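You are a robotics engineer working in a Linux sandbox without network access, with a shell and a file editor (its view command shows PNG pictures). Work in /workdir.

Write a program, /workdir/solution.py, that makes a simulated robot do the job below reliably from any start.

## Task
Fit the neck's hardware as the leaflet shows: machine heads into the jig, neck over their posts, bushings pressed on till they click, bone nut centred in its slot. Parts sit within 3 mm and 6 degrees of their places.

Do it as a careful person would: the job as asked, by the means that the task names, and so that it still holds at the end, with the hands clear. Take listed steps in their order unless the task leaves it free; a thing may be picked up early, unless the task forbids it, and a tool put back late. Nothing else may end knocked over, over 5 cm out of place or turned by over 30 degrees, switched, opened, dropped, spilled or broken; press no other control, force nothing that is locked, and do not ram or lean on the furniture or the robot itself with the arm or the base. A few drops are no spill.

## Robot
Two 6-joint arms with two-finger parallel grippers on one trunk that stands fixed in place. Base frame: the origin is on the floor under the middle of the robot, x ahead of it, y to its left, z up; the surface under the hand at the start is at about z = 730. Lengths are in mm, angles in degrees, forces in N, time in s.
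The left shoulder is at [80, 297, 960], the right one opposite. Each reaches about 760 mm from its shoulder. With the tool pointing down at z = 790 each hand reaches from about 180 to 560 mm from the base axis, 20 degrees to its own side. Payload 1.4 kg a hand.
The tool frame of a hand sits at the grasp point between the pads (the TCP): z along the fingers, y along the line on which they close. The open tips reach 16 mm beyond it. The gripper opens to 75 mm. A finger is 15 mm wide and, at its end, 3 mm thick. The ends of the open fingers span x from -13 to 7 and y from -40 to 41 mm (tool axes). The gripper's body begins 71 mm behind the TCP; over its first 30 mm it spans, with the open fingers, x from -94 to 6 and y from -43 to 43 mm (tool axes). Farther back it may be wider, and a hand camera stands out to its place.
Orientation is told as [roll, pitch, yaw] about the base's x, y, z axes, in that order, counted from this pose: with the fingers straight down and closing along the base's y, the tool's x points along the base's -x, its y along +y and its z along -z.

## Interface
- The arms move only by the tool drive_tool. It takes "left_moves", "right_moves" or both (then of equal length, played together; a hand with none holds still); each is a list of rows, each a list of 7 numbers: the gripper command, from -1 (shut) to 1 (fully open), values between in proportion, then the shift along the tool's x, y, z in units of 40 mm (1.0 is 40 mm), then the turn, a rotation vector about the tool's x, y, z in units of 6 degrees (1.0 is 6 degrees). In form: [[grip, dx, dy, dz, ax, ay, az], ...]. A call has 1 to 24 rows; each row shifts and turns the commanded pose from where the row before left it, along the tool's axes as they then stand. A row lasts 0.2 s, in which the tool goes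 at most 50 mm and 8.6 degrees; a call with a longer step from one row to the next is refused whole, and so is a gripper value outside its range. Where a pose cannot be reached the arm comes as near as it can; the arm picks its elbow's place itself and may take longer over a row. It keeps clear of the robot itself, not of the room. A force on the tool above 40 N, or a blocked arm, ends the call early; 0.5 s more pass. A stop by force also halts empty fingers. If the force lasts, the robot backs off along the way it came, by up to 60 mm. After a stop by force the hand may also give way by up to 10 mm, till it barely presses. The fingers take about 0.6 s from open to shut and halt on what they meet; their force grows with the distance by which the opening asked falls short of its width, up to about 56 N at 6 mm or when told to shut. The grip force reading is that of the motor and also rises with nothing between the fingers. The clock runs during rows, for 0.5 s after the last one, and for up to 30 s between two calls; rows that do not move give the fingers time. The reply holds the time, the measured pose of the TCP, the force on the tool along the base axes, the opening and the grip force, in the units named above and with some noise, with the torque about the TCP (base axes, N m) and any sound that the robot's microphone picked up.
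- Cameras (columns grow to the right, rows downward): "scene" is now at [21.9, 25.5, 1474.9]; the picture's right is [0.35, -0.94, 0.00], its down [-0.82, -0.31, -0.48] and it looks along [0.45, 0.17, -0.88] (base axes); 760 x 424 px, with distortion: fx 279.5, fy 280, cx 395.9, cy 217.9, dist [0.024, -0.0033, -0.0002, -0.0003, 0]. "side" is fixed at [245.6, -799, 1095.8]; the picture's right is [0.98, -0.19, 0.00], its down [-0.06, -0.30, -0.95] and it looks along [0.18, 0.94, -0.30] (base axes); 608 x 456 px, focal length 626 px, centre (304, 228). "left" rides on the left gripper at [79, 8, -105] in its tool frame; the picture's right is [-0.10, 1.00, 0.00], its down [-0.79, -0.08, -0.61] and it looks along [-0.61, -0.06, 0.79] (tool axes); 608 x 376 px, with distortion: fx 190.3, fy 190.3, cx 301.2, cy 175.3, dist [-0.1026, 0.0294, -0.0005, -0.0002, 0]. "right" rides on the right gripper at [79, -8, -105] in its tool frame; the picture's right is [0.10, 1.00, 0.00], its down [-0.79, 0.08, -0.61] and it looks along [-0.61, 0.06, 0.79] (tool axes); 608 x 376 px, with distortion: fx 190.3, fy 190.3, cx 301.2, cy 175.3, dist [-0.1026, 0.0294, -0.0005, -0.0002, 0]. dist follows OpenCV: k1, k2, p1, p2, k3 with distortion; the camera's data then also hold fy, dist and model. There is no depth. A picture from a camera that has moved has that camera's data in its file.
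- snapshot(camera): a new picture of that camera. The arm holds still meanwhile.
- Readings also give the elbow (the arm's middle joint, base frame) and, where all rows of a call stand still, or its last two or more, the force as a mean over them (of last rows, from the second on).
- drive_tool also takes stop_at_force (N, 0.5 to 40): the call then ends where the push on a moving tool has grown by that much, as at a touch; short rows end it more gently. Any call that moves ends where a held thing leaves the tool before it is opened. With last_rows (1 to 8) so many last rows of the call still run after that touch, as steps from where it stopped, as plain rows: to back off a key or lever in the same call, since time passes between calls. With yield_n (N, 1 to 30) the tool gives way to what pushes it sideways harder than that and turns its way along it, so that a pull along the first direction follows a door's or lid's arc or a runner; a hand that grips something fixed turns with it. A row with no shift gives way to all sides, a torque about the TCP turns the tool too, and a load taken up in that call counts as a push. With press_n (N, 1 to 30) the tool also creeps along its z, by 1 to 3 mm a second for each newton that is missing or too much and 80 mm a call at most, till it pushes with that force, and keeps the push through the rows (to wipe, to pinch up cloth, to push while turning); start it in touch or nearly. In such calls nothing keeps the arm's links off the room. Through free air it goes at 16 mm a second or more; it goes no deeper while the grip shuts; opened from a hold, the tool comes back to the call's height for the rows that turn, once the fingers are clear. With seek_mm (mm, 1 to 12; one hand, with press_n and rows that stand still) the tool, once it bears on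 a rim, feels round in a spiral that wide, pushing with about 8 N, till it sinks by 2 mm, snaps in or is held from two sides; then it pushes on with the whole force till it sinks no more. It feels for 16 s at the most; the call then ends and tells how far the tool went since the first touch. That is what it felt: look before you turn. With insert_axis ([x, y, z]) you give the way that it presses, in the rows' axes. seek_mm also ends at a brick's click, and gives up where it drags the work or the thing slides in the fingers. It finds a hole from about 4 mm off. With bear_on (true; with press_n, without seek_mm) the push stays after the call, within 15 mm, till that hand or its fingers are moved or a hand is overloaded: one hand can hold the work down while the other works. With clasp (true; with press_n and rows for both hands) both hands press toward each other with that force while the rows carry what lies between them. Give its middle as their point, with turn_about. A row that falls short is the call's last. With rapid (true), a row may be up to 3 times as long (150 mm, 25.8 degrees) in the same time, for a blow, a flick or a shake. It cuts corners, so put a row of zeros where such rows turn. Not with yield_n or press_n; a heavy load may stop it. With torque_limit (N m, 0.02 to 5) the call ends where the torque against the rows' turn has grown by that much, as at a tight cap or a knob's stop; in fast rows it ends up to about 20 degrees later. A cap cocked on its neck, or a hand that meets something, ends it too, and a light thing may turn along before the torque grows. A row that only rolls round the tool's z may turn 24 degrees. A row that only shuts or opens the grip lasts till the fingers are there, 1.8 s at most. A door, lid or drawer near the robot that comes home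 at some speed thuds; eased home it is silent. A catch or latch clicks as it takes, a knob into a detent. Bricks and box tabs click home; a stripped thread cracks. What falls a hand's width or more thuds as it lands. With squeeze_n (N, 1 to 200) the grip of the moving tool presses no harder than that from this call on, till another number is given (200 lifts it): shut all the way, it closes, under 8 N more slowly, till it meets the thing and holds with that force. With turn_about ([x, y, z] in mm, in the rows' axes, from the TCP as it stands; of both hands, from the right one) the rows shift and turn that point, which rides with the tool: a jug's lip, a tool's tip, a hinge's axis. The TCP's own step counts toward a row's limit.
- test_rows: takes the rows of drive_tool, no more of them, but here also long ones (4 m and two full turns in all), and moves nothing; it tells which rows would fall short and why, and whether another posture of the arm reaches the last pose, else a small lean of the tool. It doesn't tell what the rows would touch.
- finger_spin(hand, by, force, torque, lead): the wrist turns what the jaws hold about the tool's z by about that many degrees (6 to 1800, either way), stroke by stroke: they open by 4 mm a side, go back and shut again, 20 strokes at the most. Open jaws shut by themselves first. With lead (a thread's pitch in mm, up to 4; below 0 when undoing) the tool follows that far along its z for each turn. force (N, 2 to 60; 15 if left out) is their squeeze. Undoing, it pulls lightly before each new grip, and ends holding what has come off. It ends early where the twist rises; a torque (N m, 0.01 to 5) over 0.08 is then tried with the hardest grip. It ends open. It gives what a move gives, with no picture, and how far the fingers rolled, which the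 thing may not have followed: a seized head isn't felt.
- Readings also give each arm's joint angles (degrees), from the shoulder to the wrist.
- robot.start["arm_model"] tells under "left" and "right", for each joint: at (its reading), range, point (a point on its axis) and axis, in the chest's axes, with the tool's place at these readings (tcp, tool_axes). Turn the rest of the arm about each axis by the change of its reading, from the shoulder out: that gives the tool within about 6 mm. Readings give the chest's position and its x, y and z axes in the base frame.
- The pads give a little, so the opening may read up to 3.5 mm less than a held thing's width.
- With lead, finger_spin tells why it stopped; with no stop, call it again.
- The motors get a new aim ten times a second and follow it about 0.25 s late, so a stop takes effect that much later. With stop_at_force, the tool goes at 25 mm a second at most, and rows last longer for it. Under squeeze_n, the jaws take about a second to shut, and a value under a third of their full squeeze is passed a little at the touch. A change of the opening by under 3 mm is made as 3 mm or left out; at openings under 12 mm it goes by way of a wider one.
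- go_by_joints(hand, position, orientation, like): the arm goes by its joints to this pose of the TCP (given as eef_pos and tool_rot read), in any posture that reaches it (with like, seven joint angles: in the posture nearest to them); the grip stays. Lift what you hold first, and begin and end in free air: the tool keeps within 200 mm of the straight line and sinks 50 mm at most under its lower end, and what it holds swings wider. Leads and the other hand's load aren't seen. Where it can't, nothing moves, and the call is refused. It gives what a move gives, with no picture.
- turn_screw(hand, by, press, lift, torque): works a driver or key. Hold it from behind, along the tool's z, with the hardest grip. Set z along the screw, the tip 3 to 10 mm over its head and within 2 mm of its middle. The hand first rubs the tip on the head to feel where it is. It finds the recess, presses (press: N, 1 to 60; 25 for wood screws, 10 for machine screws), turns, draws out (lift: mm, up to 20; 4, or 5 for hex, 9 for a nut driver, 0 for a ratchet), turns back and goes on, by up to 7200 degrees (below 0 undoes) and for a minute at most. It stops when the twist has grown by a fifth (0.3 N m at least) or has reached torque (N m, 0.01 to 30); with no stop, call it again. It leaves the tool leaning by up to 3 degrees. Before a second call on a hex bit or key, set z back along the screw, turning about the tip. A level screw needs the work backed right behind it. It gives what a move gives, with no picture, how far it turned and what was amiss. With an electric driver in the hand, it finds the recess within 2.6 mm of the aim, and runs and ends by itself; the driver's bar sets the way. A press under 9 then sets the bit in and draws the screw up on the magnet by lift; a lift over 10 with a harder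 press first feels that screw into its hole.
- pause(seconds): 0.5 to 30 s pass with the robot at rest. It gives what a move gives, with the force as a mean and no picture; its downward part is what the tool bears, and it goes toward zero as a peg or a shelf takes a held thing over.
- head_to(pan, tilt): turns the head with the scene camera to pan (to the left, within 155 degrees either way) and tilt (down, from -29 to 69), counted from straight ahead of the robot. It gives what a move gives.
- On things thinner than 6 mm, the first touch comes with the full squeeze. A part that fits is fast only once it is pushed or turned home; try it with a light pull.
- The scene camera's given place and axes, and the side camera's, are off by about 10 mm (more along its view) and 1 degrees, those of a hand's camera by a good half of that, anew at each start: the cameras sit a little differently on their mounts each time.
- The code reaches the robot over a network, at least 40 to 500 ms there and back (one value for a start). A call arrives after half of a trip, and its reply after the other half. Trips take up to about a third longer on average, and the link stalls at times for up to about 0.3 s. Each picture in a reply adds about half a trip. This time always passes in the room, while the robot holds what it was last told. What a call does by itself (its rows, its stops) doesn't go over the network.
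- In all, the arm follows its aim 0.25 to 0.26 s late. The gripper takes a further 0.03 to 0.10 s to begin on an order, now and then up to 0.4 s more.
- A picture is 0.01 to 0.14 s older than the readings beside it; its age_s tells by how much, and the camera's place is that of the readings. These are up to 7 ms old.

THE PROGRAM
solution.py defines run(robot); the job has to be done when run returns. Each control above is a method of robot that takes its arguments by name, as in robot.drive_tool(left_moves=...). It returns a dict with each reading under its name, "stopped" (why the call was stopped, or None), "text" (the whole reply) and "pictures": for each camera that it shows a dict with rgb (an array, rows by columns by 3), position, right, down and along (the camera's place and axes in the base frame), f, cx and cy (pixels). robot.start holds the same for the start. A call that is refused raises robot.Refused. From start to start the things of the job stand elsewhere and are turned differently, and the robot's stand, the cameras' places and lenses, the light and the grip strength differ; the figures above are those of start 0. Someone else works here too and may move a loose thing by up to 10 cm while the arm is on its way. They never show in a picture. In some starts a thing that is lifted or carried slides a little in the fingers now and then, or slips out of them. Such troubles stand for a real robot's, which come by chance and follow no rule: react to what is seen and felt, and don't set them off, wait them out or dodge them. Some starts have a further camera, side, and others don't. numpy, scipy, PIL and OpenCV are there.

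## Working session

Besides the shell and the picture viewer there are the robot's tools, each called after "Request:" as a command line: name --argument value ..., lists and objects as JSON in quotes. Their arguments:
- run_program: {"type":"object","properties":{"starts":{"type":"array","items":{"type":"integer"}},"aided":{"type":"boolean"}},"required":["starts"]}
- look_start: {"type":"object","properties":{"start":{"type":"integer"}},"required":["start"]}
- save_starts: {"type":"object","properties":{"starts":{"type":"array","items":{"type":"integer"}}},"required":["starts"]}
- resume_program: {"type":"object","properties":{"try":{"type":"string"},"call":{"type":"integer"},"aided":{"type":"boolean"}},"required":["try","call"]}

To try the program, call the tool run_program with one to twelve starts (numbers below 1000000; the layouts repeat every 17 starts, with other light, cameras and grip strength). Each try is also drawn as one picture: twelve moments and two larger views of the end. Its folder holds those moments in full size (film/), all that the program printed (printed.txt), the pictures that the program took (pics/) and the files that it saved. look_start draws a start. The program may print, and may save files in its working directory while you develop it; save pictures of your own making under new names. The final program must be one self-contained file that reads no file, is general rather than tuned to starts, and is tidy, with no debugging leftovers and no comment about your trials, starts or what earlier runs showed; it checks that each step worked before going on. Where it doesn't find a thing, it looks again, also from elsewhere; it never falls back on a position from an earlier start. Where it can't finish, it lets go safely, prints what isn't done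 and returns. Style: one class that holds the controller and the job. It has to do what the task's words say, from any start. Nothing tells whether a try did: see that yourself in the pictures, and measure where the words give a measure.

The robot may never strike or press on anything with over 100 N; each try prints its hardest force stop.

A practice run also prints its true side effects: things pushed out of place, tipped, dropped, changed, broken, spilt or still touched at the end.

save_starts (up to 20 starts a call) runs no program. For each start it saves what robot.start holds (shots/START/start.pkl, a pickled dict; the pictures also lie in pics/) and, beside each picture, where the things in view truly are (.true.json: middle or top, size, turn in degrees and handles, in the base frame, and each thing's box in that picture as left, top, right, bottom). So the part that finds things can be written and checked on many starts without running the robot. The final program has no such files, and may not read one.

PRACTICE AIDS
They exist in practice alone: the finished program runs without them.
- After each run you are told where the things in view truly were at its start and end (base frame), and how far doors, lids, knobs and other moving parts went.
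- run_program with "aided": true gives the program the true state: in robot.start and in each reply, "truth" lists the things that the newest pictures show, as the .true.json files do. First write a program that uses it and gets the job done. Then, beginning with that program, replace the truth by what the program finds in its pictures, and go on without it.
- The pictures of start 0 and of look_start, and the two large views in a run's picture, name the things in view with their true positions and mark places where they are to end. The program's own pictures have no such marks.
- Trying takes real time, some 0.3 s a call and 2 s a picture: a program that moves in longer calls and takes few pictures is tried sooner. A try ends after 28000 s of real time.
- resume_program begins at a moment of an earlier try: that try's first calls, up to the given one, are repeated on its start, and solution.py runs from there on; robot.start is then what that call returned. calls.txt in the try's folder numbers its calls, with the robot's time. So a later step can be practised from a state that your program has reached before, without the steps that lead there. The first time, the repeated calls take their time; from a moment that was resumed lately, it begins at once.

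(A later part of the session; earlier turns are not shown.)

```bash
cd /workdir && for f in dev/x2.py dev/x3.py dev/x4.py dev/x5.py dev/x6.py tab.py mont.py plot.py; do echo "#### $f"; cat $f; done; python tab.py; ls runs; ls shots/0 shots/0/pics
```

```text
#### dev/x2.py
def script(j):
    from_truth(j);h=j.right
    for hand in j.hands:
        v=j.view(hand.camera,j.robot.start['pictures'][hand.name]);P(j.calibrate_camera(hand,v),six(untwist(hand.camera.local)))
    def look(*more):
        v=j.view(h.camera);r=j.match(v,[j.board,j.jig,j.neck])
        if r.lesson is not None: j.learn(*r.lesson)
        for t in more: j.locate(v,t,.4)
        return v
    def tr(t):
        c=carry(j.place(t),[16,.4*t.shaft,18.5]);T=min(j.true('machine'),key=lambda q:np.linalg.norm(np.array(q['centre'])-c))
        P('     est',c,desc(j.place(t)),'true',T['centre'],T['yaw'],T['tilt'],T['foot_top_z'],'jig',[(q['centre'],q['yaw']) for q in j.true('jig')],desc(j.jig.local))
    heads=[t for t in j.heads if abs(t.local[0,3]+24)<25 and abs(t.local[2,3])<1.5 and abs(wrap(yaw_of(t.local)-(0 if t.shaft<0 else 180)))<15]
    slots={5:[-1,0,1],-5:[-1,0,1]}
    for t,tilt in zip(heads,[20,10,20,25]):
        sl=slots[t.shaft].pop(0)
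        seat=flat(POST_ROW*-np.sign(t.shaft),sl*POST_PITCH,POCKET_FLOOR,0 if t.shaft<0 else 180)
        j.set_fingers(h,36)
        def grasp(up):
            p=j.place(t);R=attitude(15+wrap(yaw_of(p)-yaw_of(seat)),tilt)
            return pose(carry(p,[0,0,28+up])-R[:,2]*8,R)
        P('HEAD',t.name,desc(t.local))
        j.move(h,flat(0,0,70)@grasp(0));look(t);tr(t)
        j.move(h,grasp(20),15);look(t);tr(t)
        j.move(h,grasp(0),5);look(t);tr(t);P('   err',six(gap(grasp(0),j.place(h))))
        j.move(h,grasp(0),5);look(t);tr(t);P('   err',six(gap(grasp(0),j.place(h))))
        j.attach(t,h);P('  in hand',t.local[:3,3])
        j.set_fingers(h,0);j.state(h,'shut')
        j.doubt(t,spread(.7,1.5));look(t);tr(t);P('  in hand',t.local[:3,3])
        j.move(h,flat(0,0,50)@j.place(h),10);j.state(h,'lifted');j.doubt(t,spread(.3,1));look(t);tr(t);P('  in hand',t.local[:3,3])
        def goal(up): return j.place(j.jig)@flat(0,0,up)@seat@invert(t.local)
        def err(): P('   off',six(untwist(invert(j.place(j.jig)@seat)@j.place(t))))
        j.move(h,goal(45));look(t);tr(t);err()
        j.move(h,goal(14),8);look(t);tr(t);err()
        j.move(h,goal(9),5);look(t);tr(t);err()
        j.move(h,goal(9),5);look(t);tr(t);err()
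        j.move(h,goal(-1),3);j.state(h,'down');j.doubt(t,spread(.2,1));look(t);tr(t);err()
        j.move(h,goal(-8),3);j.state(h,'down2');j.doubt(t,spread(.2,1));look(t);tr(t);err()
        j.follow(h,[h.q]);j.attach(t,j.jig)
        j.set_fingers(h,24);j.doubt(t,spread(.5,1));look(t);tr(t);err()
        j.move(h,flat(0,0,50)@j.place(h),10);look(t);tr(t);err()
#### dev/x3.py
RESUME='011_start0/end.pkl'
def script(j):
    L,R=j.hands
    j.set_fingers(R,75)
    def look(h,*more):
        v=j.view(h.camera);r=j.match(v,[j.board,j.jig,j.neck])
        if r.lesson is not None: j.learn(*r.lesson)
        P('    neck',desc(j.place(j.neck)),six(untwist(invert(j.place(j.jig)@flat(0,0,26))@j.place(j.neck))),tru(j,'neck'),tru(j,'jig'))
        return v
    N=j.place(j.neck)
    j.move(R,pose(carry(N,[40,-20,110]),attitude(30,0)))
    for hand in j.hands: j.calibrate_camera(hand,j.view(hand.camera))
    look(R)
    for t in (22,0):
        A=turn((0,-t*DEG,0))@attitude(-90,0)
        def g(up): return pose(carry(j.place(j.neck),[0,245,13])-A[:,2]*(6+up),A)
        j.move(L,g(110));look(L);j.move(L,g(35),15);look(L);j.move(L,g(0),5);look(L);P('   err',six(gap(g(0),j.place(L))))
        j.attach(j.neck,L);j.set_fingers(L,0);j.state(L,'shut');j.doubt(j.neck,spread(1,(.3,5,.5)));look(L);look(R)
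        j.move(L,flat(0,0,25)@j.place(L),5);j.state(L,'lift');j.doubt(j.neck,spread(1,(2,5,.5)));look(L);look(R);P('  inhand',six(untwist(invert(flat(0,245,13))@invert(j.neck.local)@invert(pose((0,0,0),A)))))
        if t:
            j.move(L,N@flat(0,0,-2)@invert(j.neck.local),5);j.state(L,'down');j.attach(j.neck,j.board);j.set_fingers(L,75);j.doubt(j.neck,spread(1,(1,5,.5)));look(L);j.move(L,g(60),10);look(R)
    def goal(up): return j.place(j.jig)@flat(0,0,26+up)@invert(j.neck.local)
    j.move(R,pose(carry(j.place(j.jig),[-20,-60,160]),attitude(45,0)))
    j.move(L,flat(0,0,45)@j.place(L),10);j.move(L,goal(50),15);j.state(L);look(L);look(R)
    for up in (33,33,30,18,8,-3):
        j.move(L,goal(up),3);j.state(L,up);j.doubt(j.neck,spread(.1,.1));look(R);look(L)
    j.attach(j.neck,j.jig);j.set_fingers(L,75);j.doubt(j.neck,spread(1,.5));look(R);look(L)
    j.move(L,flat(0,0,80)@j.place(L),10);look(R)
#### dev/x4.py
RESUME='013_start0/im/035.pkl'
def script(j):
    L,R=j.hands;j.n=0
    def look(h,*more):
        v=j.view(h.camera);r=j.match(v,[j.board,j.jig,j.neck])
        if r.lesson is not None: j.learn(*r.lesson)
        for t in more:
            j.locate(v,t,.4)
            c=carry(j.place(t),[0,0,5]);T=sorted(tru(j,t.name),key=lambda q:np.linalg.norm(np.array(q[0])-c))[:1]
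            P('     est',c,desc(j.place(t)),'true',T)
        return v
    def press(h,point,forces):
        for f in forces:
            place,J,_=j.true_tool(h,h.q);w=np.r_[0,0,-f,np.cross(place[:3,:3]@point,[0,0,-f])]
            d=J.T@w/STIFFNESS;c=h.q+h.lag.mean(0)+d
            j.command(h,[c]*3);j.state(h,f'press {f} {d/DEG}')
        j.command(h,[h.q+h.lag.mean(0)+d*k for k in(.6,.3,0,0)])
    j.move(L,pose((330,420,930),attitude(20,0)))
    h=R
    for b,(x,y),tilt in zip([j.bushings[3],j.bushings[0]],[(-21,-37),(21,0)],[20,28]):
        def grasp(up):
            A=attitude(40,tilt);return pose(carry(j.place(b),[0,0,8.5+up])-A[:,2]*12,A)
        j.set_fingers(h,28)
        j.move(h,grasp(70));look(h,b);j.move(h,grasp(15),10);look(h,b);j.move(h,grasp(0),4);look(h,b);P('   err',six(gap(grasp(0),j.place(h))))
        j.attach(b,h);j.set_fingers(h,0);j.state(h,'shut');j.doubt(b,spread(.7,2));look(h,b)
        j.move(h,flat(0,0,60)@j.place(h),6);j.doubt(b,spread(.3,1));look(h,b)
        yaw=yaw_of(j.place(b))-20
        def goal(up): return j.place(j.neck)@flat(x,y,7+up,yaw)@invert(b.local)
        def err(): P('   off',six(untwist(invert(j.place(j.neck)@flat(x,y,7))@j.place(b)@flat(0,0,0,-yaw))))
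        j.move(h,goal(55));look(h,b);err()
        for up in (28,23,23,12,6,0):
            j.move(h,goal(up),4);j.state(h,up);j.doubt(b,spread(.1,.5));look(h,b);err()
        j.follow(h,[h.q]);j.attach(b,j.neck);j.set_fingers(h,28);j.doubt(b,spread((.5,.5,2),1));look(h,b);err()
        j.move(h,flat(0,0,25)@j.place(h),6);j.set_fingers(h,9);look(h,b);err()
        corner=np.array([5.85,0,16]);A=j.place(h)[:3,:3]
        def over(up): return pose(carry(j.place(b),[0,0,10+up])-A@corner,A)
        for up in (10,10,0):
            j.move(h,over(up),4);j.state(h,up);look(h,b);P('   err',six(gap(over(0),j.place(h))))
        press(h,corner,[5,10,15,20,25,30]);j.doubt(b,spread((.5,.5,3),1));look(h,b);err()
        j.move(h,flat(0,0,60)@j.place(h),6);look(h,b);err()
#### dev/x5.py
def script(j):
    from_truth(j);L,R=j.hands
    for hand in j.hands: j.calibrate_camera(hand,j.view(hand.camera,j.robot.start['pictures'][hand.name]))
    def look(h,*more):
        v=j.view(h.camera);r=j.match(v,[j.board,j.jig,j.neck])
        if r.lesson is not None: j.learn(*r.lesson)
        P('    neck',desc(j.place(j.neck)),'jig',desc(j.place(j.jig)),tru(j,'neck'),tru(j,'jig'))
        return v
    def press(h,point,forces,lean=0):
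        for f in forces:
            place,J,_=j.true_tool(h,h.q);r=place[:3,3]-h.pivots[0];r[2]=0;F=f*(r/np.linalg.norm(r)*np.tan(lean*DEG)-UP)
            d=J.T@np.r_[F,np.cross(place[:3,:3]@point,F)]/STIFFNESS;c=h.q+h.lag.mean(0)+d
            ok=j.command(h,[c]*3);j.state(h,f'press {f} {d/DEG} {six(gap(h.aim,j.pose_read(h)))}')
            if not ok: return
        j.command(h,[h.q+h.lag.mean(0)+d*k for k in(.6,.3,0,0)])
    P(j.robot.test_rows(left_moves=[[1,0,0,1,0,0,0],[1,-12,0,0,0,0,0]]))
    P(j.robot.test_rows(left_moves=[[1,0,0,1,0,0,0]]))
    P(j.robot.test_rows(left_moves=[[1,6,-4,2,0,0,0]]))
    N=j.place(j.neck)
    j.move(R,pose(carry(N,[20,-20,130]),attitude(30,0)));look(R)
    for t in (20,12):
        A=turn((0,-t*DEG,0))@attitude(-90,0)
        def g(up): return pose(carry(j.place(j.neck),[0,248,16])-A[:,2]*(2+up),A)
        j.move(L,g(110));look(L);j.move(L,g(35),15);look(L);j.move(L,g(0),5);look(L);P('   err',six(gap(g(0),j.place(L))))
        j.attach(j.neck,L);j.set_fingers(L,0);j.state(L,'shut');j.doubt(j.neck,spread(1,(.3,5,.5)));look(L);look(R)
        j.move(L,flat(0,0,25)@j.place(L),5);j.state(L,'lift');j.doubt(j.neck,spread(1,(2,5,.5)));look(L);look(R)
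        j.move(L,flat(30,0,25)@j.place(L),20);j.move(L,flat(-30,0,-25)@j.place(L),20);j.state(L,'lift');j.doubt(j.neck,spread(1,(2,5,.5)));look(L);look(R)
        j.move(L,N@flat(0,0,-2)@invert(j.neck.local),5);j.state(L,'down');j.attach(j.neck,j.board);j.set_fingers(L,75);j.doubt(j.neck,spread(1,(1,5,.5)));look(L);j.move(L,g(60),10);look(R)
    j.move(R,pose((330,-420,930),attitude(-20,0)))
    h=L;h.lag=np.array([-FRICTION,FRICTION]);corner=np.array([5.85,0,16]);A=attitude(0,35)
    def g(up): return pose(carry(j.place(j.jig),[-25,37,16+up])-A@corner,A)
    j.set_fingers(h,37);j.move(h,g(90));look(h);j.move(h,g(40),8);look(h);P(h.q/DEG)
    q0=h.q;rec=[];rs=np.random.RandomState(0)
    for i in range(60):
        a=np.sign(q0-h.q+rs.randn(6)*.3*DEG)*rs.uniform(.9,2.0,6)*FRICTION*([1,1,0,0,0,0],[1,0,1,0,0,0],[1,1,1,1,1,1])[i%3];c=h.q+h.lag.mean(0);q=h.q
        j.command(h,[c+a,c,c]);rec.append((a,h.q-q,i%3))
    pickle.dump((rec,h.lag),open('rec.pkl','wb'))
    j.move(h,g(12),5);look(h);j.move(h,g(0),3);look(h);P('   err',six(gap(g(0),j.place(h))))
    j.set_fingers(h,0);j.state(h,'shut');J0=j.place(j.jig);H0=j.place(h)
    for d in (20,40,60):
        j.move(h,flat(-d,0,-4)@H0,4);j.state(h,d);j.doubt(j.jig,LYING*[12,4,0,0,0,3]);look(h)
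    j.follow(h,[h.q]);j.set_fingers(h,37);j.move(h,flat(0,0,40)@j.place(h),8);j.set_fingers(h,9);look(h)
    h.lag=np.array([-FRICTION,FRICTION]);A=attitude(-25,36)
    def g(up): return pose(carry(j.place(j.jig),[20,64,12+up])-A@corner,A)
    for lean in (0,15,25):
        j.move(h,g(20),8);j.move(h,g(-3),4);P(h.q/DEG);press(h,corner,[5,10,14,17,20,22,24,27],lean);j.doubt(j.jig,LYING*[3,3,0,0,0,1]);look(h)
    j.move(h,g(60),8)
#### dev/x6.py
def script(j):
    L,R=j.hands;rs=np.random.RandomState(1);rec=[]
    def both(paths):
        out={}
        for h,path in zip(j.hands,paths):
            rows=[]
            for q in path:
                goal=j.nominal_tool(h,q)[0];step=untwist(invert(h.aim)@goal);h.aim=goal
                rows.append([float(v) for v in np.r_[1,step/spread(40,6)]])
            out[h.name+'_moves']=rows
        q0=[h.q for h in j.hands];j.take(j.robot.drive_tool(**out))
        rec.append((q0,paths,[h.q for h in j.hands],[j.nominal_tool(h,h.q)[1][2] for h in j.hands],j.reply['time_s']))
    for x,tilt in ((330,5),(500,15),(620,35)):
        for h,s in ((L,1),(R,-1)):
            j.move(h,pose((x,s*230,900),attitude(0,tilt)))
            if x==500:
                rp=j.robot.go_by_joints(hand=h.name,position=j.reply[h.name+'_eef_pos'],orientation=j.reply[h.name+'_tool_rot']);h.aim=j.pose_read(h);t=j.reply['time_s'];j.take(rp);P('gbj',six(gap(h.aim,j.pose_read(h))),rp['time_s']-t)
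        home=[h.q for h in j.hands];c=[j.solve(h,h.aim,h.q)[0] for h in j.hands]
        for i in range(36):
            n=[2,4,8][i%3];paths=[]
            for k,h in enumerate(j.hands):
                way=np.sign(home[k]-h.q+rs.randn(6)*.7*DEG);size=rs.uniform(0.2,3,6)*DEG*[1,.7,1,1,1,1]
                paths.append([h.q+way*(FRICTION+size*min(1,(m+1)/n))*(.6 if m==0 else 1) for m in range(n+3)])
                paths[-1].insert(0,(c[k]+paths[-1][0])/2);paths[-1].insert(0,(c[k]+paths[-1][0])/2);c[k]=paths[-1][-1]
            both(paths)
    pickle.dump(rec,open('rec.pkl','wb'))
#### tab.py
import json,glob,pickle,sys
for s in sorted(int(x.split('/')[1]) for x in glob.glob('shots/*')):
    T={}
    for f in glob.glob(f'shots/{s}/pics/*.true.json'):
        for t in json.load(open(f))['things']:
            T[(t['name'],tuple(t['centre']))]=t
    st=pickle.load(open(f'shots/{s}/start.pkl','rb'))
    print('== ',s,list(st['pictures']),st['left_eef_pos'],st['right_eef_pos'],st['head pan, tilt'],st['chest position'])
    for k in sorted(T):
        t=T[k]
        if 'bush' in t['name']: continue
        print('   ',t['name'],t['centre'],t['size'],t['yaw'],t['tilt'],t['foot_top_z'])
    print('    bush',[T[k]['centre'] for k in sorted(T) if 'bush' in k[0]])
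#### mont.py
import sys
from PIL import Image, ImageDraw
def mont(files,out,cols=2,scale=1.0,crop=None):
    ims=[]
    for f in files:
        im=Image.open(f).convert('RGB')
        if crop: im=im.crop(crop)
        im=im.resize((int(im.width*scale),int(im.height*scale)),Image.LANCZOS)
        ImageDraw.Draw(im).text((3,3),f.split('/')[-1],fill=(255,0,0))
        ims.append(im)
    w=max(i.width for i in ims);h=max(i.height for i in ims)
    M=Image.new('RGB',(w*cols,h*((len(ims)+cols-1)//cols)))
    for k,i in enumerate(ims): M.paste(i,(k%cols*w,k//cols*h))
    M.save(out)
if __name__=='__main__':
    a=sys.argv
    crop=None if a[4]=='-' else tuple(map(int,a[4].split(',')))
    mont(a[5:],a[1],int(a[2]),float(a[3]),crop)
#### plot.py
import cv2,numpy as np
def plot(series,out,w=520,h=300,cols=3):
    ims=[]
    for title,ss in series:
        im=np.full((h,w,3),255,'u1');X=np.concatenate([np.asarray(s[0],float) for s in ss]);Y=np.concatenate([np.asarray(s[1],float) for s in ss])
        x0,x1,y0,y1=X.min(),X.max()+1e-9,Y.min(),Y.max()+1e-9
        f=lambda x,y:(int(40+(x-x0)/(x1-x0)*(w-50)),int(h-20-(y-y0)/(y1-y0)*(h-40)))
        for y in np.linspace(y0,y1,6): cv2.line(im,f(x0,y),f(x1,y),(230,230,230));cv2.putText(im,'%.2f'%y,(0,f(x0,y)[1]),0,.35,(0,0,0))
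        for x in np.linspace(x0,x1,6): cv2.putText(im,'%.1f'%x,(f(x,y0)[0]-10,h-5),0,.35,(0,0,0))
        for s,c in zip(ss,[(255,0,0),(0,0,255),(0,160,0),(0,0,0),(200,0,200),(0,160,200)]*5):
            P=[f(x,y) for x,y in zip(s[0],s[1])]
            if len(s)<3:
                for a,b in zip(P,P[1:]): cv2.line(im,a,b,c,1,cv2.LINE_AA)
            for a in P: cv2.circle(im,a,2,c,-1)
        cv2.putText(im,title,(50,12),0,.45,(0,0,0));ims.append(im)
    while len(ims)%cols: ims.append(ims[0]*0)
    cv2.imwrite(out,np.vstack([np.hstack(ims[i:i+cols]) for i in range(0,len(ims),cols)]))
==  0 ['scene', 'right', 'left', 'side'] [348.4, 244.9, 955.1] [312.8, -107.5, 956.8] [20.6, 61.2] [0.0, 0.0, 960.1]
    bass machine head [363.0, -249.0, 750.0] [24.0, 50.0, 37.0] 171.0 18 [725.0, 775.0]
    bass machine head [370.0, -187.0, 757.0] [24.0, 50.0, 37.0] -88.0 0 [739.0, 776.0]
    bass machine head [370.0, -80.0, 757.0] [24.0, 50.0, 37.0] -86.0 0 [739.0, 776.0]
    bone string nut [373.0, 270.0, 752.0] [5.0, 43.0, 10.0] -90.0 0 [747.0, 757.0]
    green job board [394.0, 150.0, 741.0] [740.0, 330.0, 23.0] -90.0 0 [730.0, 753.0]
    headstock jig [490.0, 156.0, 758.0] [647.0, 96.0, 38.0] -90.0 0 [739.0, 777.0]
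    maple guitar neck [276.0, 147.0, 765.0] [636.0, 74.0, 25.0] -90.0 0 [753.0, 778.0]
< truncated lines 247-289 >
...ss machine head [470.0, -80.0, 757.0] [24.0, 50.0, 37.0] -86.0 0 [739.0, 776.0]
    bass machine head [481.0, -233.0, 752.0] [24.0, 50.0, 37.0] 41.0 9 [730.0, 774.0]
    bone string nut [473.0, 270.0, 752.0] [5.0, 43.0, 10.0] -90.0 0 [747.0, 757.0]
    green job board [494.0, 150.0, 741.0] [740.0, 330.0, 23.0] -90.0 0 [730.0, 753.0]
    headstock jig [590.0, 156.0, 758.0] [647.0, 96.0, 38.0] -90.0 0 [739.0, 777.0]
    mailer [476.0, 150.0, 525.0] [176.0, 103.0, 3.0] -90.0 0 [524.0, 527.0]
    maple guitar neck [376.0, 147.0, 765.0] [636.0, 74.0, 25.0] -90.0 0 [753.0, 778.0]
    treble machine head [470.0, -29.0, 757.0] [24.0, 50.0, 37.0] -88.0 0 [739.0, 776.0]
    treble machine head [470.0, 26.0, 757.0] [24.0, 50.0, 37.0] -95.0 0 [739.0, 776.0]
    treble machine head [470.0, 77.0, 757.0] [24.0, 50.0, 37.0] -86.0 0 [739.0, 776.0]
    bush [[452.0, 132.0, 752.0], [452.0, 172.0, 752.0], [494.0, 212.0, 752.0]]
==  5 ['scene', 'right', 'left', 'side'] [353.1, 177.9, 955.7] [316.5, -104.2, 955.7] [1.5, 61.0] [-0.0, -0.0, 960.1]
    bass machine head [416.0, -267.0, 757.0] [24.0, 50.0, 37.0] 98.0 0 [739.0, 776.0]
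    bass machine head [420.0, -185.0, 757.0] [24.0, 50.0, 37.0] -95.0 0 [739.0, 776.0]
    bass machine head [420.0, -130.0, 757.0] [24.0, 50.0, 37.0] -86.0 0 [739.0, 776.0]
    bone string nut [423.0, 220.0, 752.0] [5.0, 43.0, 10.0] -90.0 0 [747.0, 757.0]
    green job board [444.0, 100.0, 741.0] [740.0, 330.0, 23.0] -90.0 0 [730.0, 753.0]
    headstock jig [540.0, 106.0, 758.0] [647.0, 96.0, 38.0] -90.0 0 [739.0, 777.0]
    maple guitar neck [326.0, 97.0, 765.0] [636.0, 74.0, 25.0] -90.0 0 [753.0, 778.0]
    treble machine head [420.0, -79.0, 757.0] [24.0, 50.0, 37.0] -88.0 0 [739.0, 776.0]
    treble machine head [420.0, -24.0, 757.0] [24.0, 50.0, 37.0] -95.0 0 [739.0, 776.0]
    treble machine head [420.0, 27.0, 757.0] [24.0, 50.0, 37.0] -86.0 0 [739.0, 776.0]
    bush [[402.0, 82.0, 752.0], [402.0, 122.0, 752.0], [402.0, 162.0, 752.0], [444.0, 82.0, 752.0], [444.0, 122.0, 752.0], [444.0, 162.0, 752.0]]
==  6 ['scene', 'right', 'left', 'side'] [306.6, 127.8, 956.2] [307.6, -121.3, 956.2] [4.4, 50.9] [0.1, 0.1, 960.1]
    bass machine head [373.0, -286.0, 753.0] [24.0, 50.0, 37.0] 171.0 20 [726.0, 780.0]
    bass machine head [420.0, -186.0, 757.0] [24.0, 50.0, 37.0] -95.0 0 [739.0, 776.0]
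    bass machine head [420.0, -130.0, 757.0] [24.0, 50.0, 37.0] -86.0 0 [739.0, 776.0]
    bone string nut [423.0, 220.0, 752.0] [5.0, 43.0, 10.0] -90.0 0 [747.0, 757.0]
    green job board [444.0, 100.0, 741.0] [740.0, 330.0, 23.0] -90.0 0 [730.0, 753.0]
    headstock jig [540.0, 106.0, 758.0] [647.0, 96.0, 38.0] -90.0 0 [739.0, 777.0]
    maple guitar neck [326.0, 97.0, 765.0] [636.0, 74.0, 25.0] -90.0 0 [753.0, 778.0]
    treble machine head [420.0, -79.0, 757.0] [24.0, 50.0, 37.0] -88.0 0 [739.0, 776.0]
    treble machine head [420.0, -24.0, 757.0] [24.0, 50.0, 37.0] -95.0 0 [739.0, 776.0]
    treble machine head [420.0, 27.0, 757.0] [24.0, 50.0, 37.0] -86.0 0 [739.0, 776.0]
    bush [[402.0, 82.0, 752.0], [402.0, 122.0, 752.0], [402.0, 162.0, 752.0], [444.0, 82.0, 752.0], [444.0, 122.0, 752.0], [444.0, 162.0, 752.0]]
==  7 ['scene', 'right', 'left', 'side'] [335.1, 255.7, 1000.9] [269.0, -51.3, 955.3] [14.1, 55.9] [-0.0, -0.1, 960.1]
    bass machine head [447.0, -193.0, 748.0] [24.0, 50.0, 37.0] -116.0 0 [730.0, 767.0]
    bass machine head [520.0, -137.0, 757.0] [24.0, 50.0, 37.0] -88.0 0 [739.0, 776.0]
    bass machine head [520.0, -30.0, 757.0] [24.0, 50.0, 37.0] -86.0 0 [739.0, 776.0]
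    bone string nut [523.0, 320.0, 752.0] [5.0, 43.0, 10.0] -90.0 0 [747.0, 757.0]
    green job board [544.0, 200.0, 741.0] [740.0, 330.0, 23.0] -90.0 0 [730.0, 753.0]
    headstock jig [640.0, 206.0, 758.0] [647.0, 96.0, 38.0] -90.0 0 [739.0, 777.0]
    maple guitar neck [426.0, 197.0, 765.0] [636.0, 74.0, 25.0] -90.0 0 [753.0, 778.0]
    treble machine head [498.0, 133.0, 757.0] [24.0, 50.0, 37.0] 166.0 0 [739.0, 776.0]
    treble machine head [520.0, 76.0, 757.0] [24.0, 50.0, 37.0] -95.0 0 [739.0, 776.0]
    treble machine head [537.0, 17.0, 757.0] [24.0, 50.0, 37.0] -80.0 0 [739.0, 776.0]
    bush [[502.0, 182.0, 752.0], [502.0, 222.0, 752.0], [502.0, 262.0, 752.0], [544.0, 182.0, 752.0], [544.0, 222.0, 752.0], [544.0, 262.0, 752.0]]
==  8 ['scene', 'right', 'left', 'side'] [334.8, 253.3, 954.8] [269.9, -50.1, 954.9] [13.5, 55.6] [-0.0, 0.1, 960.1]
    bass machine head [435.0, -141.0, 752.0] [24.0, 50.0, 37.0] -145.0 16 [727.0, 778.0]
    bass machine head [502.0, -115.0, 757.0] [24.0, 50.0, 37.0] -135.0 0 [739.0, 776.0]
    bass machine head [505.0, -41.0, 757.0] [24.0, 50.0, 37.0] -29.0 0 [739.0, 776.0]
    bone string nut [523.0, 370.0, 752.0] [5.0, 43.0, 10.0] -90.0 0 [747.0, 757.0]
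    green job board [544.0, 250.0, 741.0] [740.0, 330.0, 23.0] -90.0 0 [730.0, 753.0]
    headstock jig [640.0, 256.0, 758.0] [647.0, 96.0, 38.0] -90.0 0 [739.0, 777.0]
    maple guitar neck [426.0, 247.0, 765.0] [636.0, 74.0, 25.0] -90.0 0 [753.0, 778.0]
    treble machine head [507.0, 181.0, 757.0] [24.0, 50.0, 37.0] 125.0 0 [739.0, 776.0]
    treble machine head [520.0, 126.0, 757.0] [24.0, 50.0, 37.0] -95.0 0 [739.0, 776.0]
    treble machine head [547.0, 57.0, 757.0] [24.0, 50.0, 37.0] -134.0 0 [739.0, 776.0]
    bush [[502.0, 232.0, 752.0], [502.0, 272.0, 752.0], [502.0, 312.0, 752.0], [544.0, 232.0, 752.0], [544.0, 272.0, 752.0], [544.0, 312.0, 752.0]]
==  9 ['scene', 'right', 'left', 'side'] [344.9, 197.7, 959.0] [305.5, -131.8, 1012.2] [10.9, 64.6] [0.1, -0.1, 959.9]
    bass machine head [280.0, -285.0, 753.0] [24.0, 50.0, 37.0] 172.0 21 [726.0, 780.0]
    bass machine head [357.0, -235.0, 757.0] [24.0, 50.0, 37.0] -74.0 0 [739.0, 776.0]
    bass machine head [375.0, -135.0, 757.0] [24.0, 50.0, 37.0] 138.0 0 [739.0, 776.0]
    bone string nut [373.0, 220.0, 752.0] [5.0, 43.0, 10.0] -90.0 0 [747.0, 757.0]
    green job board [394.0, 100.0, 741.0] [740.0, 330.0, 23.0] -90.0 0 [730.0, 753.0]
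    headstock jig [490.0, 106.0, 758.0] [647.0, 96.0, 38.0] -90.0 0 [739.0, 777.0]
    maple guitar neck [276.0, 97.0, 765.0] [636.0, 74.0, 25.0] -90.0 0 [753.0, 778.0]
    treble machine head [370.0, -79.0, 757.0] [24.0, 50.0, 37.0] -88.0 0 [739.0, 776.0]
    treble machine head [370.0, -24.0, 757.0] [24.0, 50.0, 37.0] -95.0 0 [739.0, 776.0]
    treble machine head [370.0, 27.0, 757.0] [24.0, 50.0, 37.0] -86.0 0 [739.0, 776.0]
    bush [[352.0, 82.0, 752.0], [352.0, 122.0, 752.0], [352.0, 162.0, 752.0], [394.0, 82.0, 752.0], [394.0, 122.0, 752.0], [394.0, 162.0, 752.0]]
==  10 ['scene', 'right', 'left', 'side'] [286.2, 175.6, 1012.9] [318.4, -97.7, 977.0] [6.2, 59.2] [0.0, 0.1, 959.9]
    bass machine head [377.0, -218.0, 757.0] [24.0, 50.0, 37.0] 83.0 0 [739.0, 776.0]
    bass machine head [420.0, -135.0, 757.0] [24.0, 50.0, 37.0] -95.0 0 [739.0, 776.0]
    bass machine head [420.0, -80.0, 757.0] [24.0, 50.0, 37.0] -86.0 0 [739.0, 776.0]
    bone string nut [423.0, 270.0, 752.0] [5.0, 43.0, 10.0] -90.0 0 [747.0, 757.0]
    green job board [444.0, 150.0, 741.0] [740.0, 330.0, 23.0] -90.0 0 [730.0, 753.0]
    headstock jig [540.0, 156.0, 758.0] [647.0, 96.0, 38.0] -90.0 0 [739.0, 777.0]
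    maple guitar neck [326.0, 147.0, 765.0] [636.0, 74.0, 25.0] -90.0 0 [753.0, 778.0]
    treble machine head [420.0, -29.0, 757.0] [24.0, 50.0, 37.0] -88.0 0 [739.0, 776.0]
    treble machine head [420.0, 26.0, 757.0] [24.0, 50.0, 37.0] -95.0 0 [739.0, 776.0]
    treble machine head [420.0, 77.0, 757.0] [24.0, 50.0, 37.0] -86.0 0 [739.0, 776.0]
    bush [[402.0, 132.0, 752.0], [402.0, 172.0, 752.0], [402.0, 212.0, 752.0], [444.0, 132.0, 752.0], [444.0, 172.0, 752.0], [444.0, 212.0, 752.0]]
==  11 ['scene', 'right', 'left', 'side'] [345.4, 188.4, 956.0] [316.5, -94.1, 956.0] [16.7, 63.4] [0.1, 0.2, 960.1]
    bass machine head [336.0, -268.0, 757.0] [24.0, 50.0, 37.0] 104.0 0 [739.0, 776.0]
    bass machine head [420.0, -186.0, 757.0] [24.0, 50.0, 37.0] -95.0 0 [739.0, 776.0]
    bass machine head [420.0, -130.0, 757.0] [24.0, 50.0, 37.0] -86.0 0 [739.0, 776.0]
    bone string nut [423.0, 220.0, 752.0] [5.0, 43.0, 10.0] -90.0 0 [747.0, 757.0]
    green job board [444.0, 100.0, 741.0] [740.0, 330.0, 23.0] -90.0 0 [730.0, 753.0]
    headstock jig [540.0, 106.0, 758.0] [647.0, 96.0, 38.0] -90.0 0 [739.0, 777.0]
    maple guitar neck [326.0, 97.0, 765.0] [636.0, 74.0, 25.0] -90.0 0 [753.0, 778.0]
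    treble machine head [408.0, -75.0, 757.0] [24.0, 50.0, 37.0] 86.0 0 [739.0, 776.0]
    treble machine head [420.0, -24.0, 757.0] [24.0, 50.0, 37.0] -95.0 0 [739.0, 776.0]
    treble machine head [435.0, 45.0, 757.0] [24.0, 50.0, 37.0] 80.0 0 [739.0, 776.0]
    bush [[402.0, 82.0, 752.0], [402.0, 122.0, 752.0], [402.0, 162.0, 752.0], [444.0, 82.0, 752.0], [444.0, 122.0, 752.0], [444.0, 162.0, 752.0]]
==  12 ['scene', 'right', 'left', 'side'] [288.7, 268.3, 1009.8] [268.5, 8.4, 957.3] [17.3, 62.8] [-0.1, 0.2, 959.8]
    bass machine head [285.0, -96.0, 757.0] [24.0, 50.0, 37.0] -90.0 0 [739.0, 776.0]
    bass machine head [381.0, -141.0, 752.0] [24.0, 50.0, 37.0] -176.0 17 [727.0, 777.0]
    bass machine head [388.0, -39.0, 757.0] [24.0, 50.0, 37.0] -123.0 0 [739.0, 776.0]
    bone string nut [373.0, 370.0, 752.0] [5.0, 43.0, 10.0] -90.0 0 [747.0, 757.0]
    green job board [394.0, 250.0, 741.0] [740.0, 330.0, 23.0] -90.0 0 [730.0, 753.0]
    headstock jig [490.0, 256.0, 758.0] [647.0, 96.0, 38.0] -90.0 0 [739.0, 777.0]
    maple guitar neck [276.0, 247.0, 765.0] [636.0, 74.0, 25.0] -90.0 0 [753.0, 778.0]
    treble machine head [370.0, 126.0, 757.0] [24.0, 50.0, 37.0] -95.0 0 [739.0, 776.0]
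    treble machine head [370.0, 177.0, 757.0] [24.0, 50.0, 37.0] -86.0 0 [739.0, 776.0]
    treble machine head [401.0, 35.0, 757.0] [24.0, 50.0, 37.0] -144.0 0 [739.0, 776.0]
    bush [[352.0, 232.0, 752.0], [352.0, 272.0, 752.0], [352.0, 312.0, 752.0], [394.0, 232.0, 752.0], [394.0, 272.0, 752.0], [394.0, 312.0, 752.0]]
==  13 ['scene', 'right', 'left', 'side'] [254.2, 471.2, 995.5] [311.8, -120.1, 986.5] [13.9, 60.0] [-0.2, -0.1, 960.0]
    bass machine head [394.0, -270.0, 757.0] [24.0, 50.0, 37.0] 144.0 0 [739.0, 776.0]
    bass machine head [470.0, -130.0, 757.0] [24.0, 50.0, 37.0] -86.0 0 [739.0, 776.0]
    bass machine head [473.0, -196.0, 757.0] [24.0, 50.0, 37.0] -128.0 0 [739.0, 776.0]
    bone string nut [473.0, 220.0, 752.0] [5.0, 43.0, 10.0] -90.0 0 [747.0, 757.0]
    green job board [494.0, 100.0, 741.0] [740.0, 330.0, 23.0] -90.0 0 [730.0, 753.0]
    headstock jig [590.0, 106.0, 758.0] [647.0, 96.0, 38.0] -90.0 0 [739.0, 777.0]
    maple guitar neck [376.0, 97.0, 765.0] [636.0, 74.0, 25.0] -90.0 0 [753.0, 778.0]
    treble machine head [470.0, -79.0, 757.0] [24.0, 50.0, 37.0] -88.0 0 [739.0, 776.0]
    treble machine head [470.0, -24.0, 757.0] [24.0, 50.0, 37.0] -95.0 0 [739.0, 776.0]
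    treble machine head [470.0, 27.0, 757.0] [24.0, 50.0, 37.0] -86.0 0 [739.0, 776.0]
    bush [[452.0, 82.0, 752.0], [452.0, 122.0, 752.0], [452.0, 162.0, 752.0], [494.0, 82.0, 752.0], [494.0, 122.0, 752.0], [494.0, 162.0, 752.0]]
==  14 ['scene', 'right', 'left', 'side'] [355.9, 174.6, 957.0] [299.9, -146.4, 982.5] [-1.8, 59.6] [0.1, -0.1, 960.2]
    bass machine head [382.0, -285.0, 753.0] [24.0, 50.0, 37.0] 150.0 21 [726.0, 780.0]
    bass machine head [470.0, -130.0, 757.0] [24.0, 50.0, 37.0] -86.0 0 [739.0, 776.0]
    bass machine head [474.0, -226.0, 757.0] [24.0, 50.0, 37.0] -95.0 0 [739.0, 776.0]
    bone string nut [473.0, 220.0, 752.0] [5.0, 43.0, 10.0] -90.0 0 [747.0, 757.0]
    green job board [494.0, 100.0, 741.0] [740.0, 330.0, 23.0] -90.0 0 [730.0, 753.0]
    headstock jig [590.0, 106.0, 758.0] [647.0, 96.0, 38.0] -90.0 0 [739.0, 777.0]
    maple guitar neck [376.0, 97.0, 765.0] [636.0, 74.0, 25.0] -90.0 0 [753.0, 778.0]
    treble machine head [470.0, -79.0, 757.0] [24.0, 50.0, 37.0] -88.0 0 [739.0, 776.0]
    treble machine head [470.0, -24.0, 757.0] [24.0, 50.0, 37.0] -95.0 0 [739.0, 776.0]
    treble machine head [470.0, 27.0, 757.0] [24.0, 50.0, 37.0] -86.0 0 [739.0, 776.0]
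    bush [[452.0, 82.0, 752.0], [452.0, 122.0, 752.0], [452.0, 162.0, 752.0], [494.0, 82.0, 752.0], [494.0, 122.0, 752.0], [494.0, 162.0, 752.0]]
==  15 ['scene', 'right', 'left', 'side'] [281.4, 278.6, 975.1] [269.7, -33.0, 955.6] [10.3, 54.6] [0.0, -0.0, 960.1]
    bass machine head [440.0, -115.0, 757.0] [24.0, 50.0, 37.0] -131.0 0 [739.0, 776.0]
    bass machine head [520.0, 20.0, 757.0] [24.0, 50.0, 37.0] -86.0 0 [739.0, 776.0]
    bass machine head [537.0, -75.0, 757.0] [24.0, 50.0, 37.0] -84.0 0 [739.0, 776.0]
    bone string nut [523.0, 370.0, 752.0] [5.0, 43.0, 10.0] -90.0 0 [747.0, 757.0]
    green job board [544.0, 250.0, 741.0] [740.0, 330.0, 23.0] -90.0 0 [730.0, 753.0]
    headstock jig [640.0, 256.0, 758.0] [647.0, 96.0, 38.0] -90.0 0 [739.0, 777.0]
    maple guitar neck [426.0, 247.0, 765.0] [636.0, 74.0, 25.0] -90.0 0 [753.0, 778.0]
    treble machine head [520.0, 71.0, 757.0] [24.0, 50.0, 37.0] -88.0 0 [739.0, 776.0]
    treble machine head [520.0, 126.0, 757.0] [24.0, 50.0, 37.0] -95.0 0 [739.0, 776.0]
    treble machine head [520.0, 177.0, 757.0] [24.0, 50.0, 37.0] -86.0 0 [739.0, 776.0]
    bush [[502.0, 232.0, 752.0], [502.0, 272.0, 752.0], [502.0, 312.0, 752.0], [544.0, 232.0, 752.0], [544.0, 272.0, 752.0], [544.0, 312.0, 752.0]]
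==  16 ['scene', 'right', 'left', 'side'] [281.2, 437.3, 999.3] [301.2, -140.1, 1015.1] [-7.7, 59.5] [-0.2, 0.2, 960.0]
    bass machine head [366.0, -320.0, 757.0] [24.0, 50.0, 37.0] 134.0 0 [739.0, 776.0]
    bass machine head [467.0, -329.0, 752.0] [24.0, 50.0, 37.0] 3.0 10 [730.0, 775.0]
    bass machine head [470.0, -180.0, 757.0] [24.0, 50.0, 37.0] -86.0 0 [739.0, 776.0]
    bone string nut [473.0, 170.0, 752.0] [5.0, 43.0, 10.0] -90.0 0 [747.0, 757.0]
    green job board [494.0, 50.0, 741.0] [740.0, 330.0, 23.0] -90.0 0 [730.0, 753.0]
    headstock jig [590.0, 56.0, 758.0] [647.0, 96.0, 38.0] -90.0 0 [739.0, 777.0]
    maple guitar neck [376.0, 47.0, 765.0] [636.0, 74.0, 25.0] -90.0 0 [753.0, 778.0]
    treble machine head [458.0, -272.0, 757.0] [24.0, 50.0, 37.0] -97.0 0 [739.0, 776.0]
    treble machine head [470.0, -74.0, 757.0] [24.0, 50.0, 37.0] -95.0 0 [739.0, 776.0]
    treble machine head [470.0, -23.0, 757.0] [24.0, 50.0, 37.0] -86.0 0 [739.0, 776.0]
    bush [[452.0, 32.0, 752.0], [452.0, 72.0, 752.0], [452.0, 112.0, 752.0], [494.0, 32.0, 752.0], [494.0, 72.0, 752.0], [494.0, 112.0, 752.0]]
002_start1
003_start0
004_start0
004_start5
005_start0
006_start0
006_start1
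006_start2
006_start4
006_start9
007_start0
007_start5
008_start0
009_start0
009_start5
010_start0
010_start5
011_start0
012_start0
013_start0
014_start0
015_start0
016_start8
017_start0
017_start11
017_start3
017_start8
shots/0:
pics
start.pkl

shots/0/pics:
000_left.json
000_left.png
000_left.true.json
000_right.json
000_right.png
000_right.true.json
000_scene.json
000_scene.png
000_scene.true.json
000_side.json
000_side.png
000_side.true.json
```

View /workdir/start0/pics/000_scene.png

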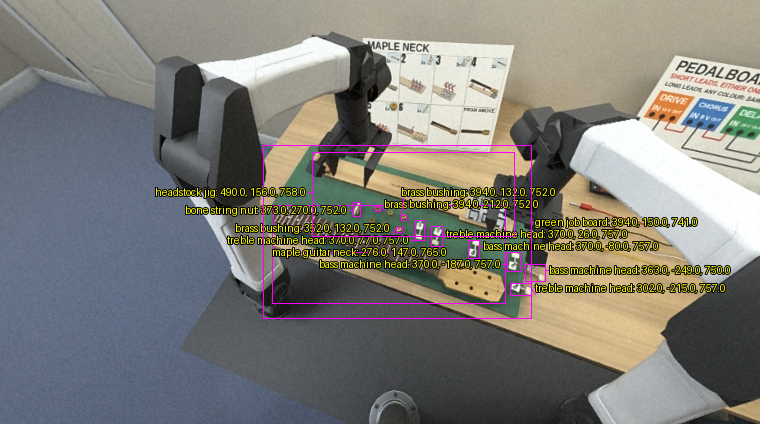

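```bash
cd /workdir && ls runs/011_start0/im | head -5; ls runs/011_start0/im | wc -l; ls runs/014_start0/im | wc -l; ls runs/015_start0/im | wc -l; python mont.py v/m.png 2 0.62 - runs/011_start0/im/002.jpg runs/011_start0/im/004.jpg runs/011_start0/im/009.jpg runs/015_start0/im/001.jpg runs/014_start0/im/006.jpg runs/014_start0/im/012.jpg; cat old/* 2>/dev/null | wc -l; ls old v | head -50
```

```text
000.jpg
000.pkl
001.jpg
001.pkl
002.jpg
116
104
76
319
old:
e1.py
e2.py
e3.py
e4.py
e5.py
e6.py
e7.py
t1.py
t10.py
t11.py
t2.py
t3.py
t4.py
t5.py
t6.py
t7.py
t8.py
t9.py

v:
a.png
b.png
l.txt
m.png
p.png
```

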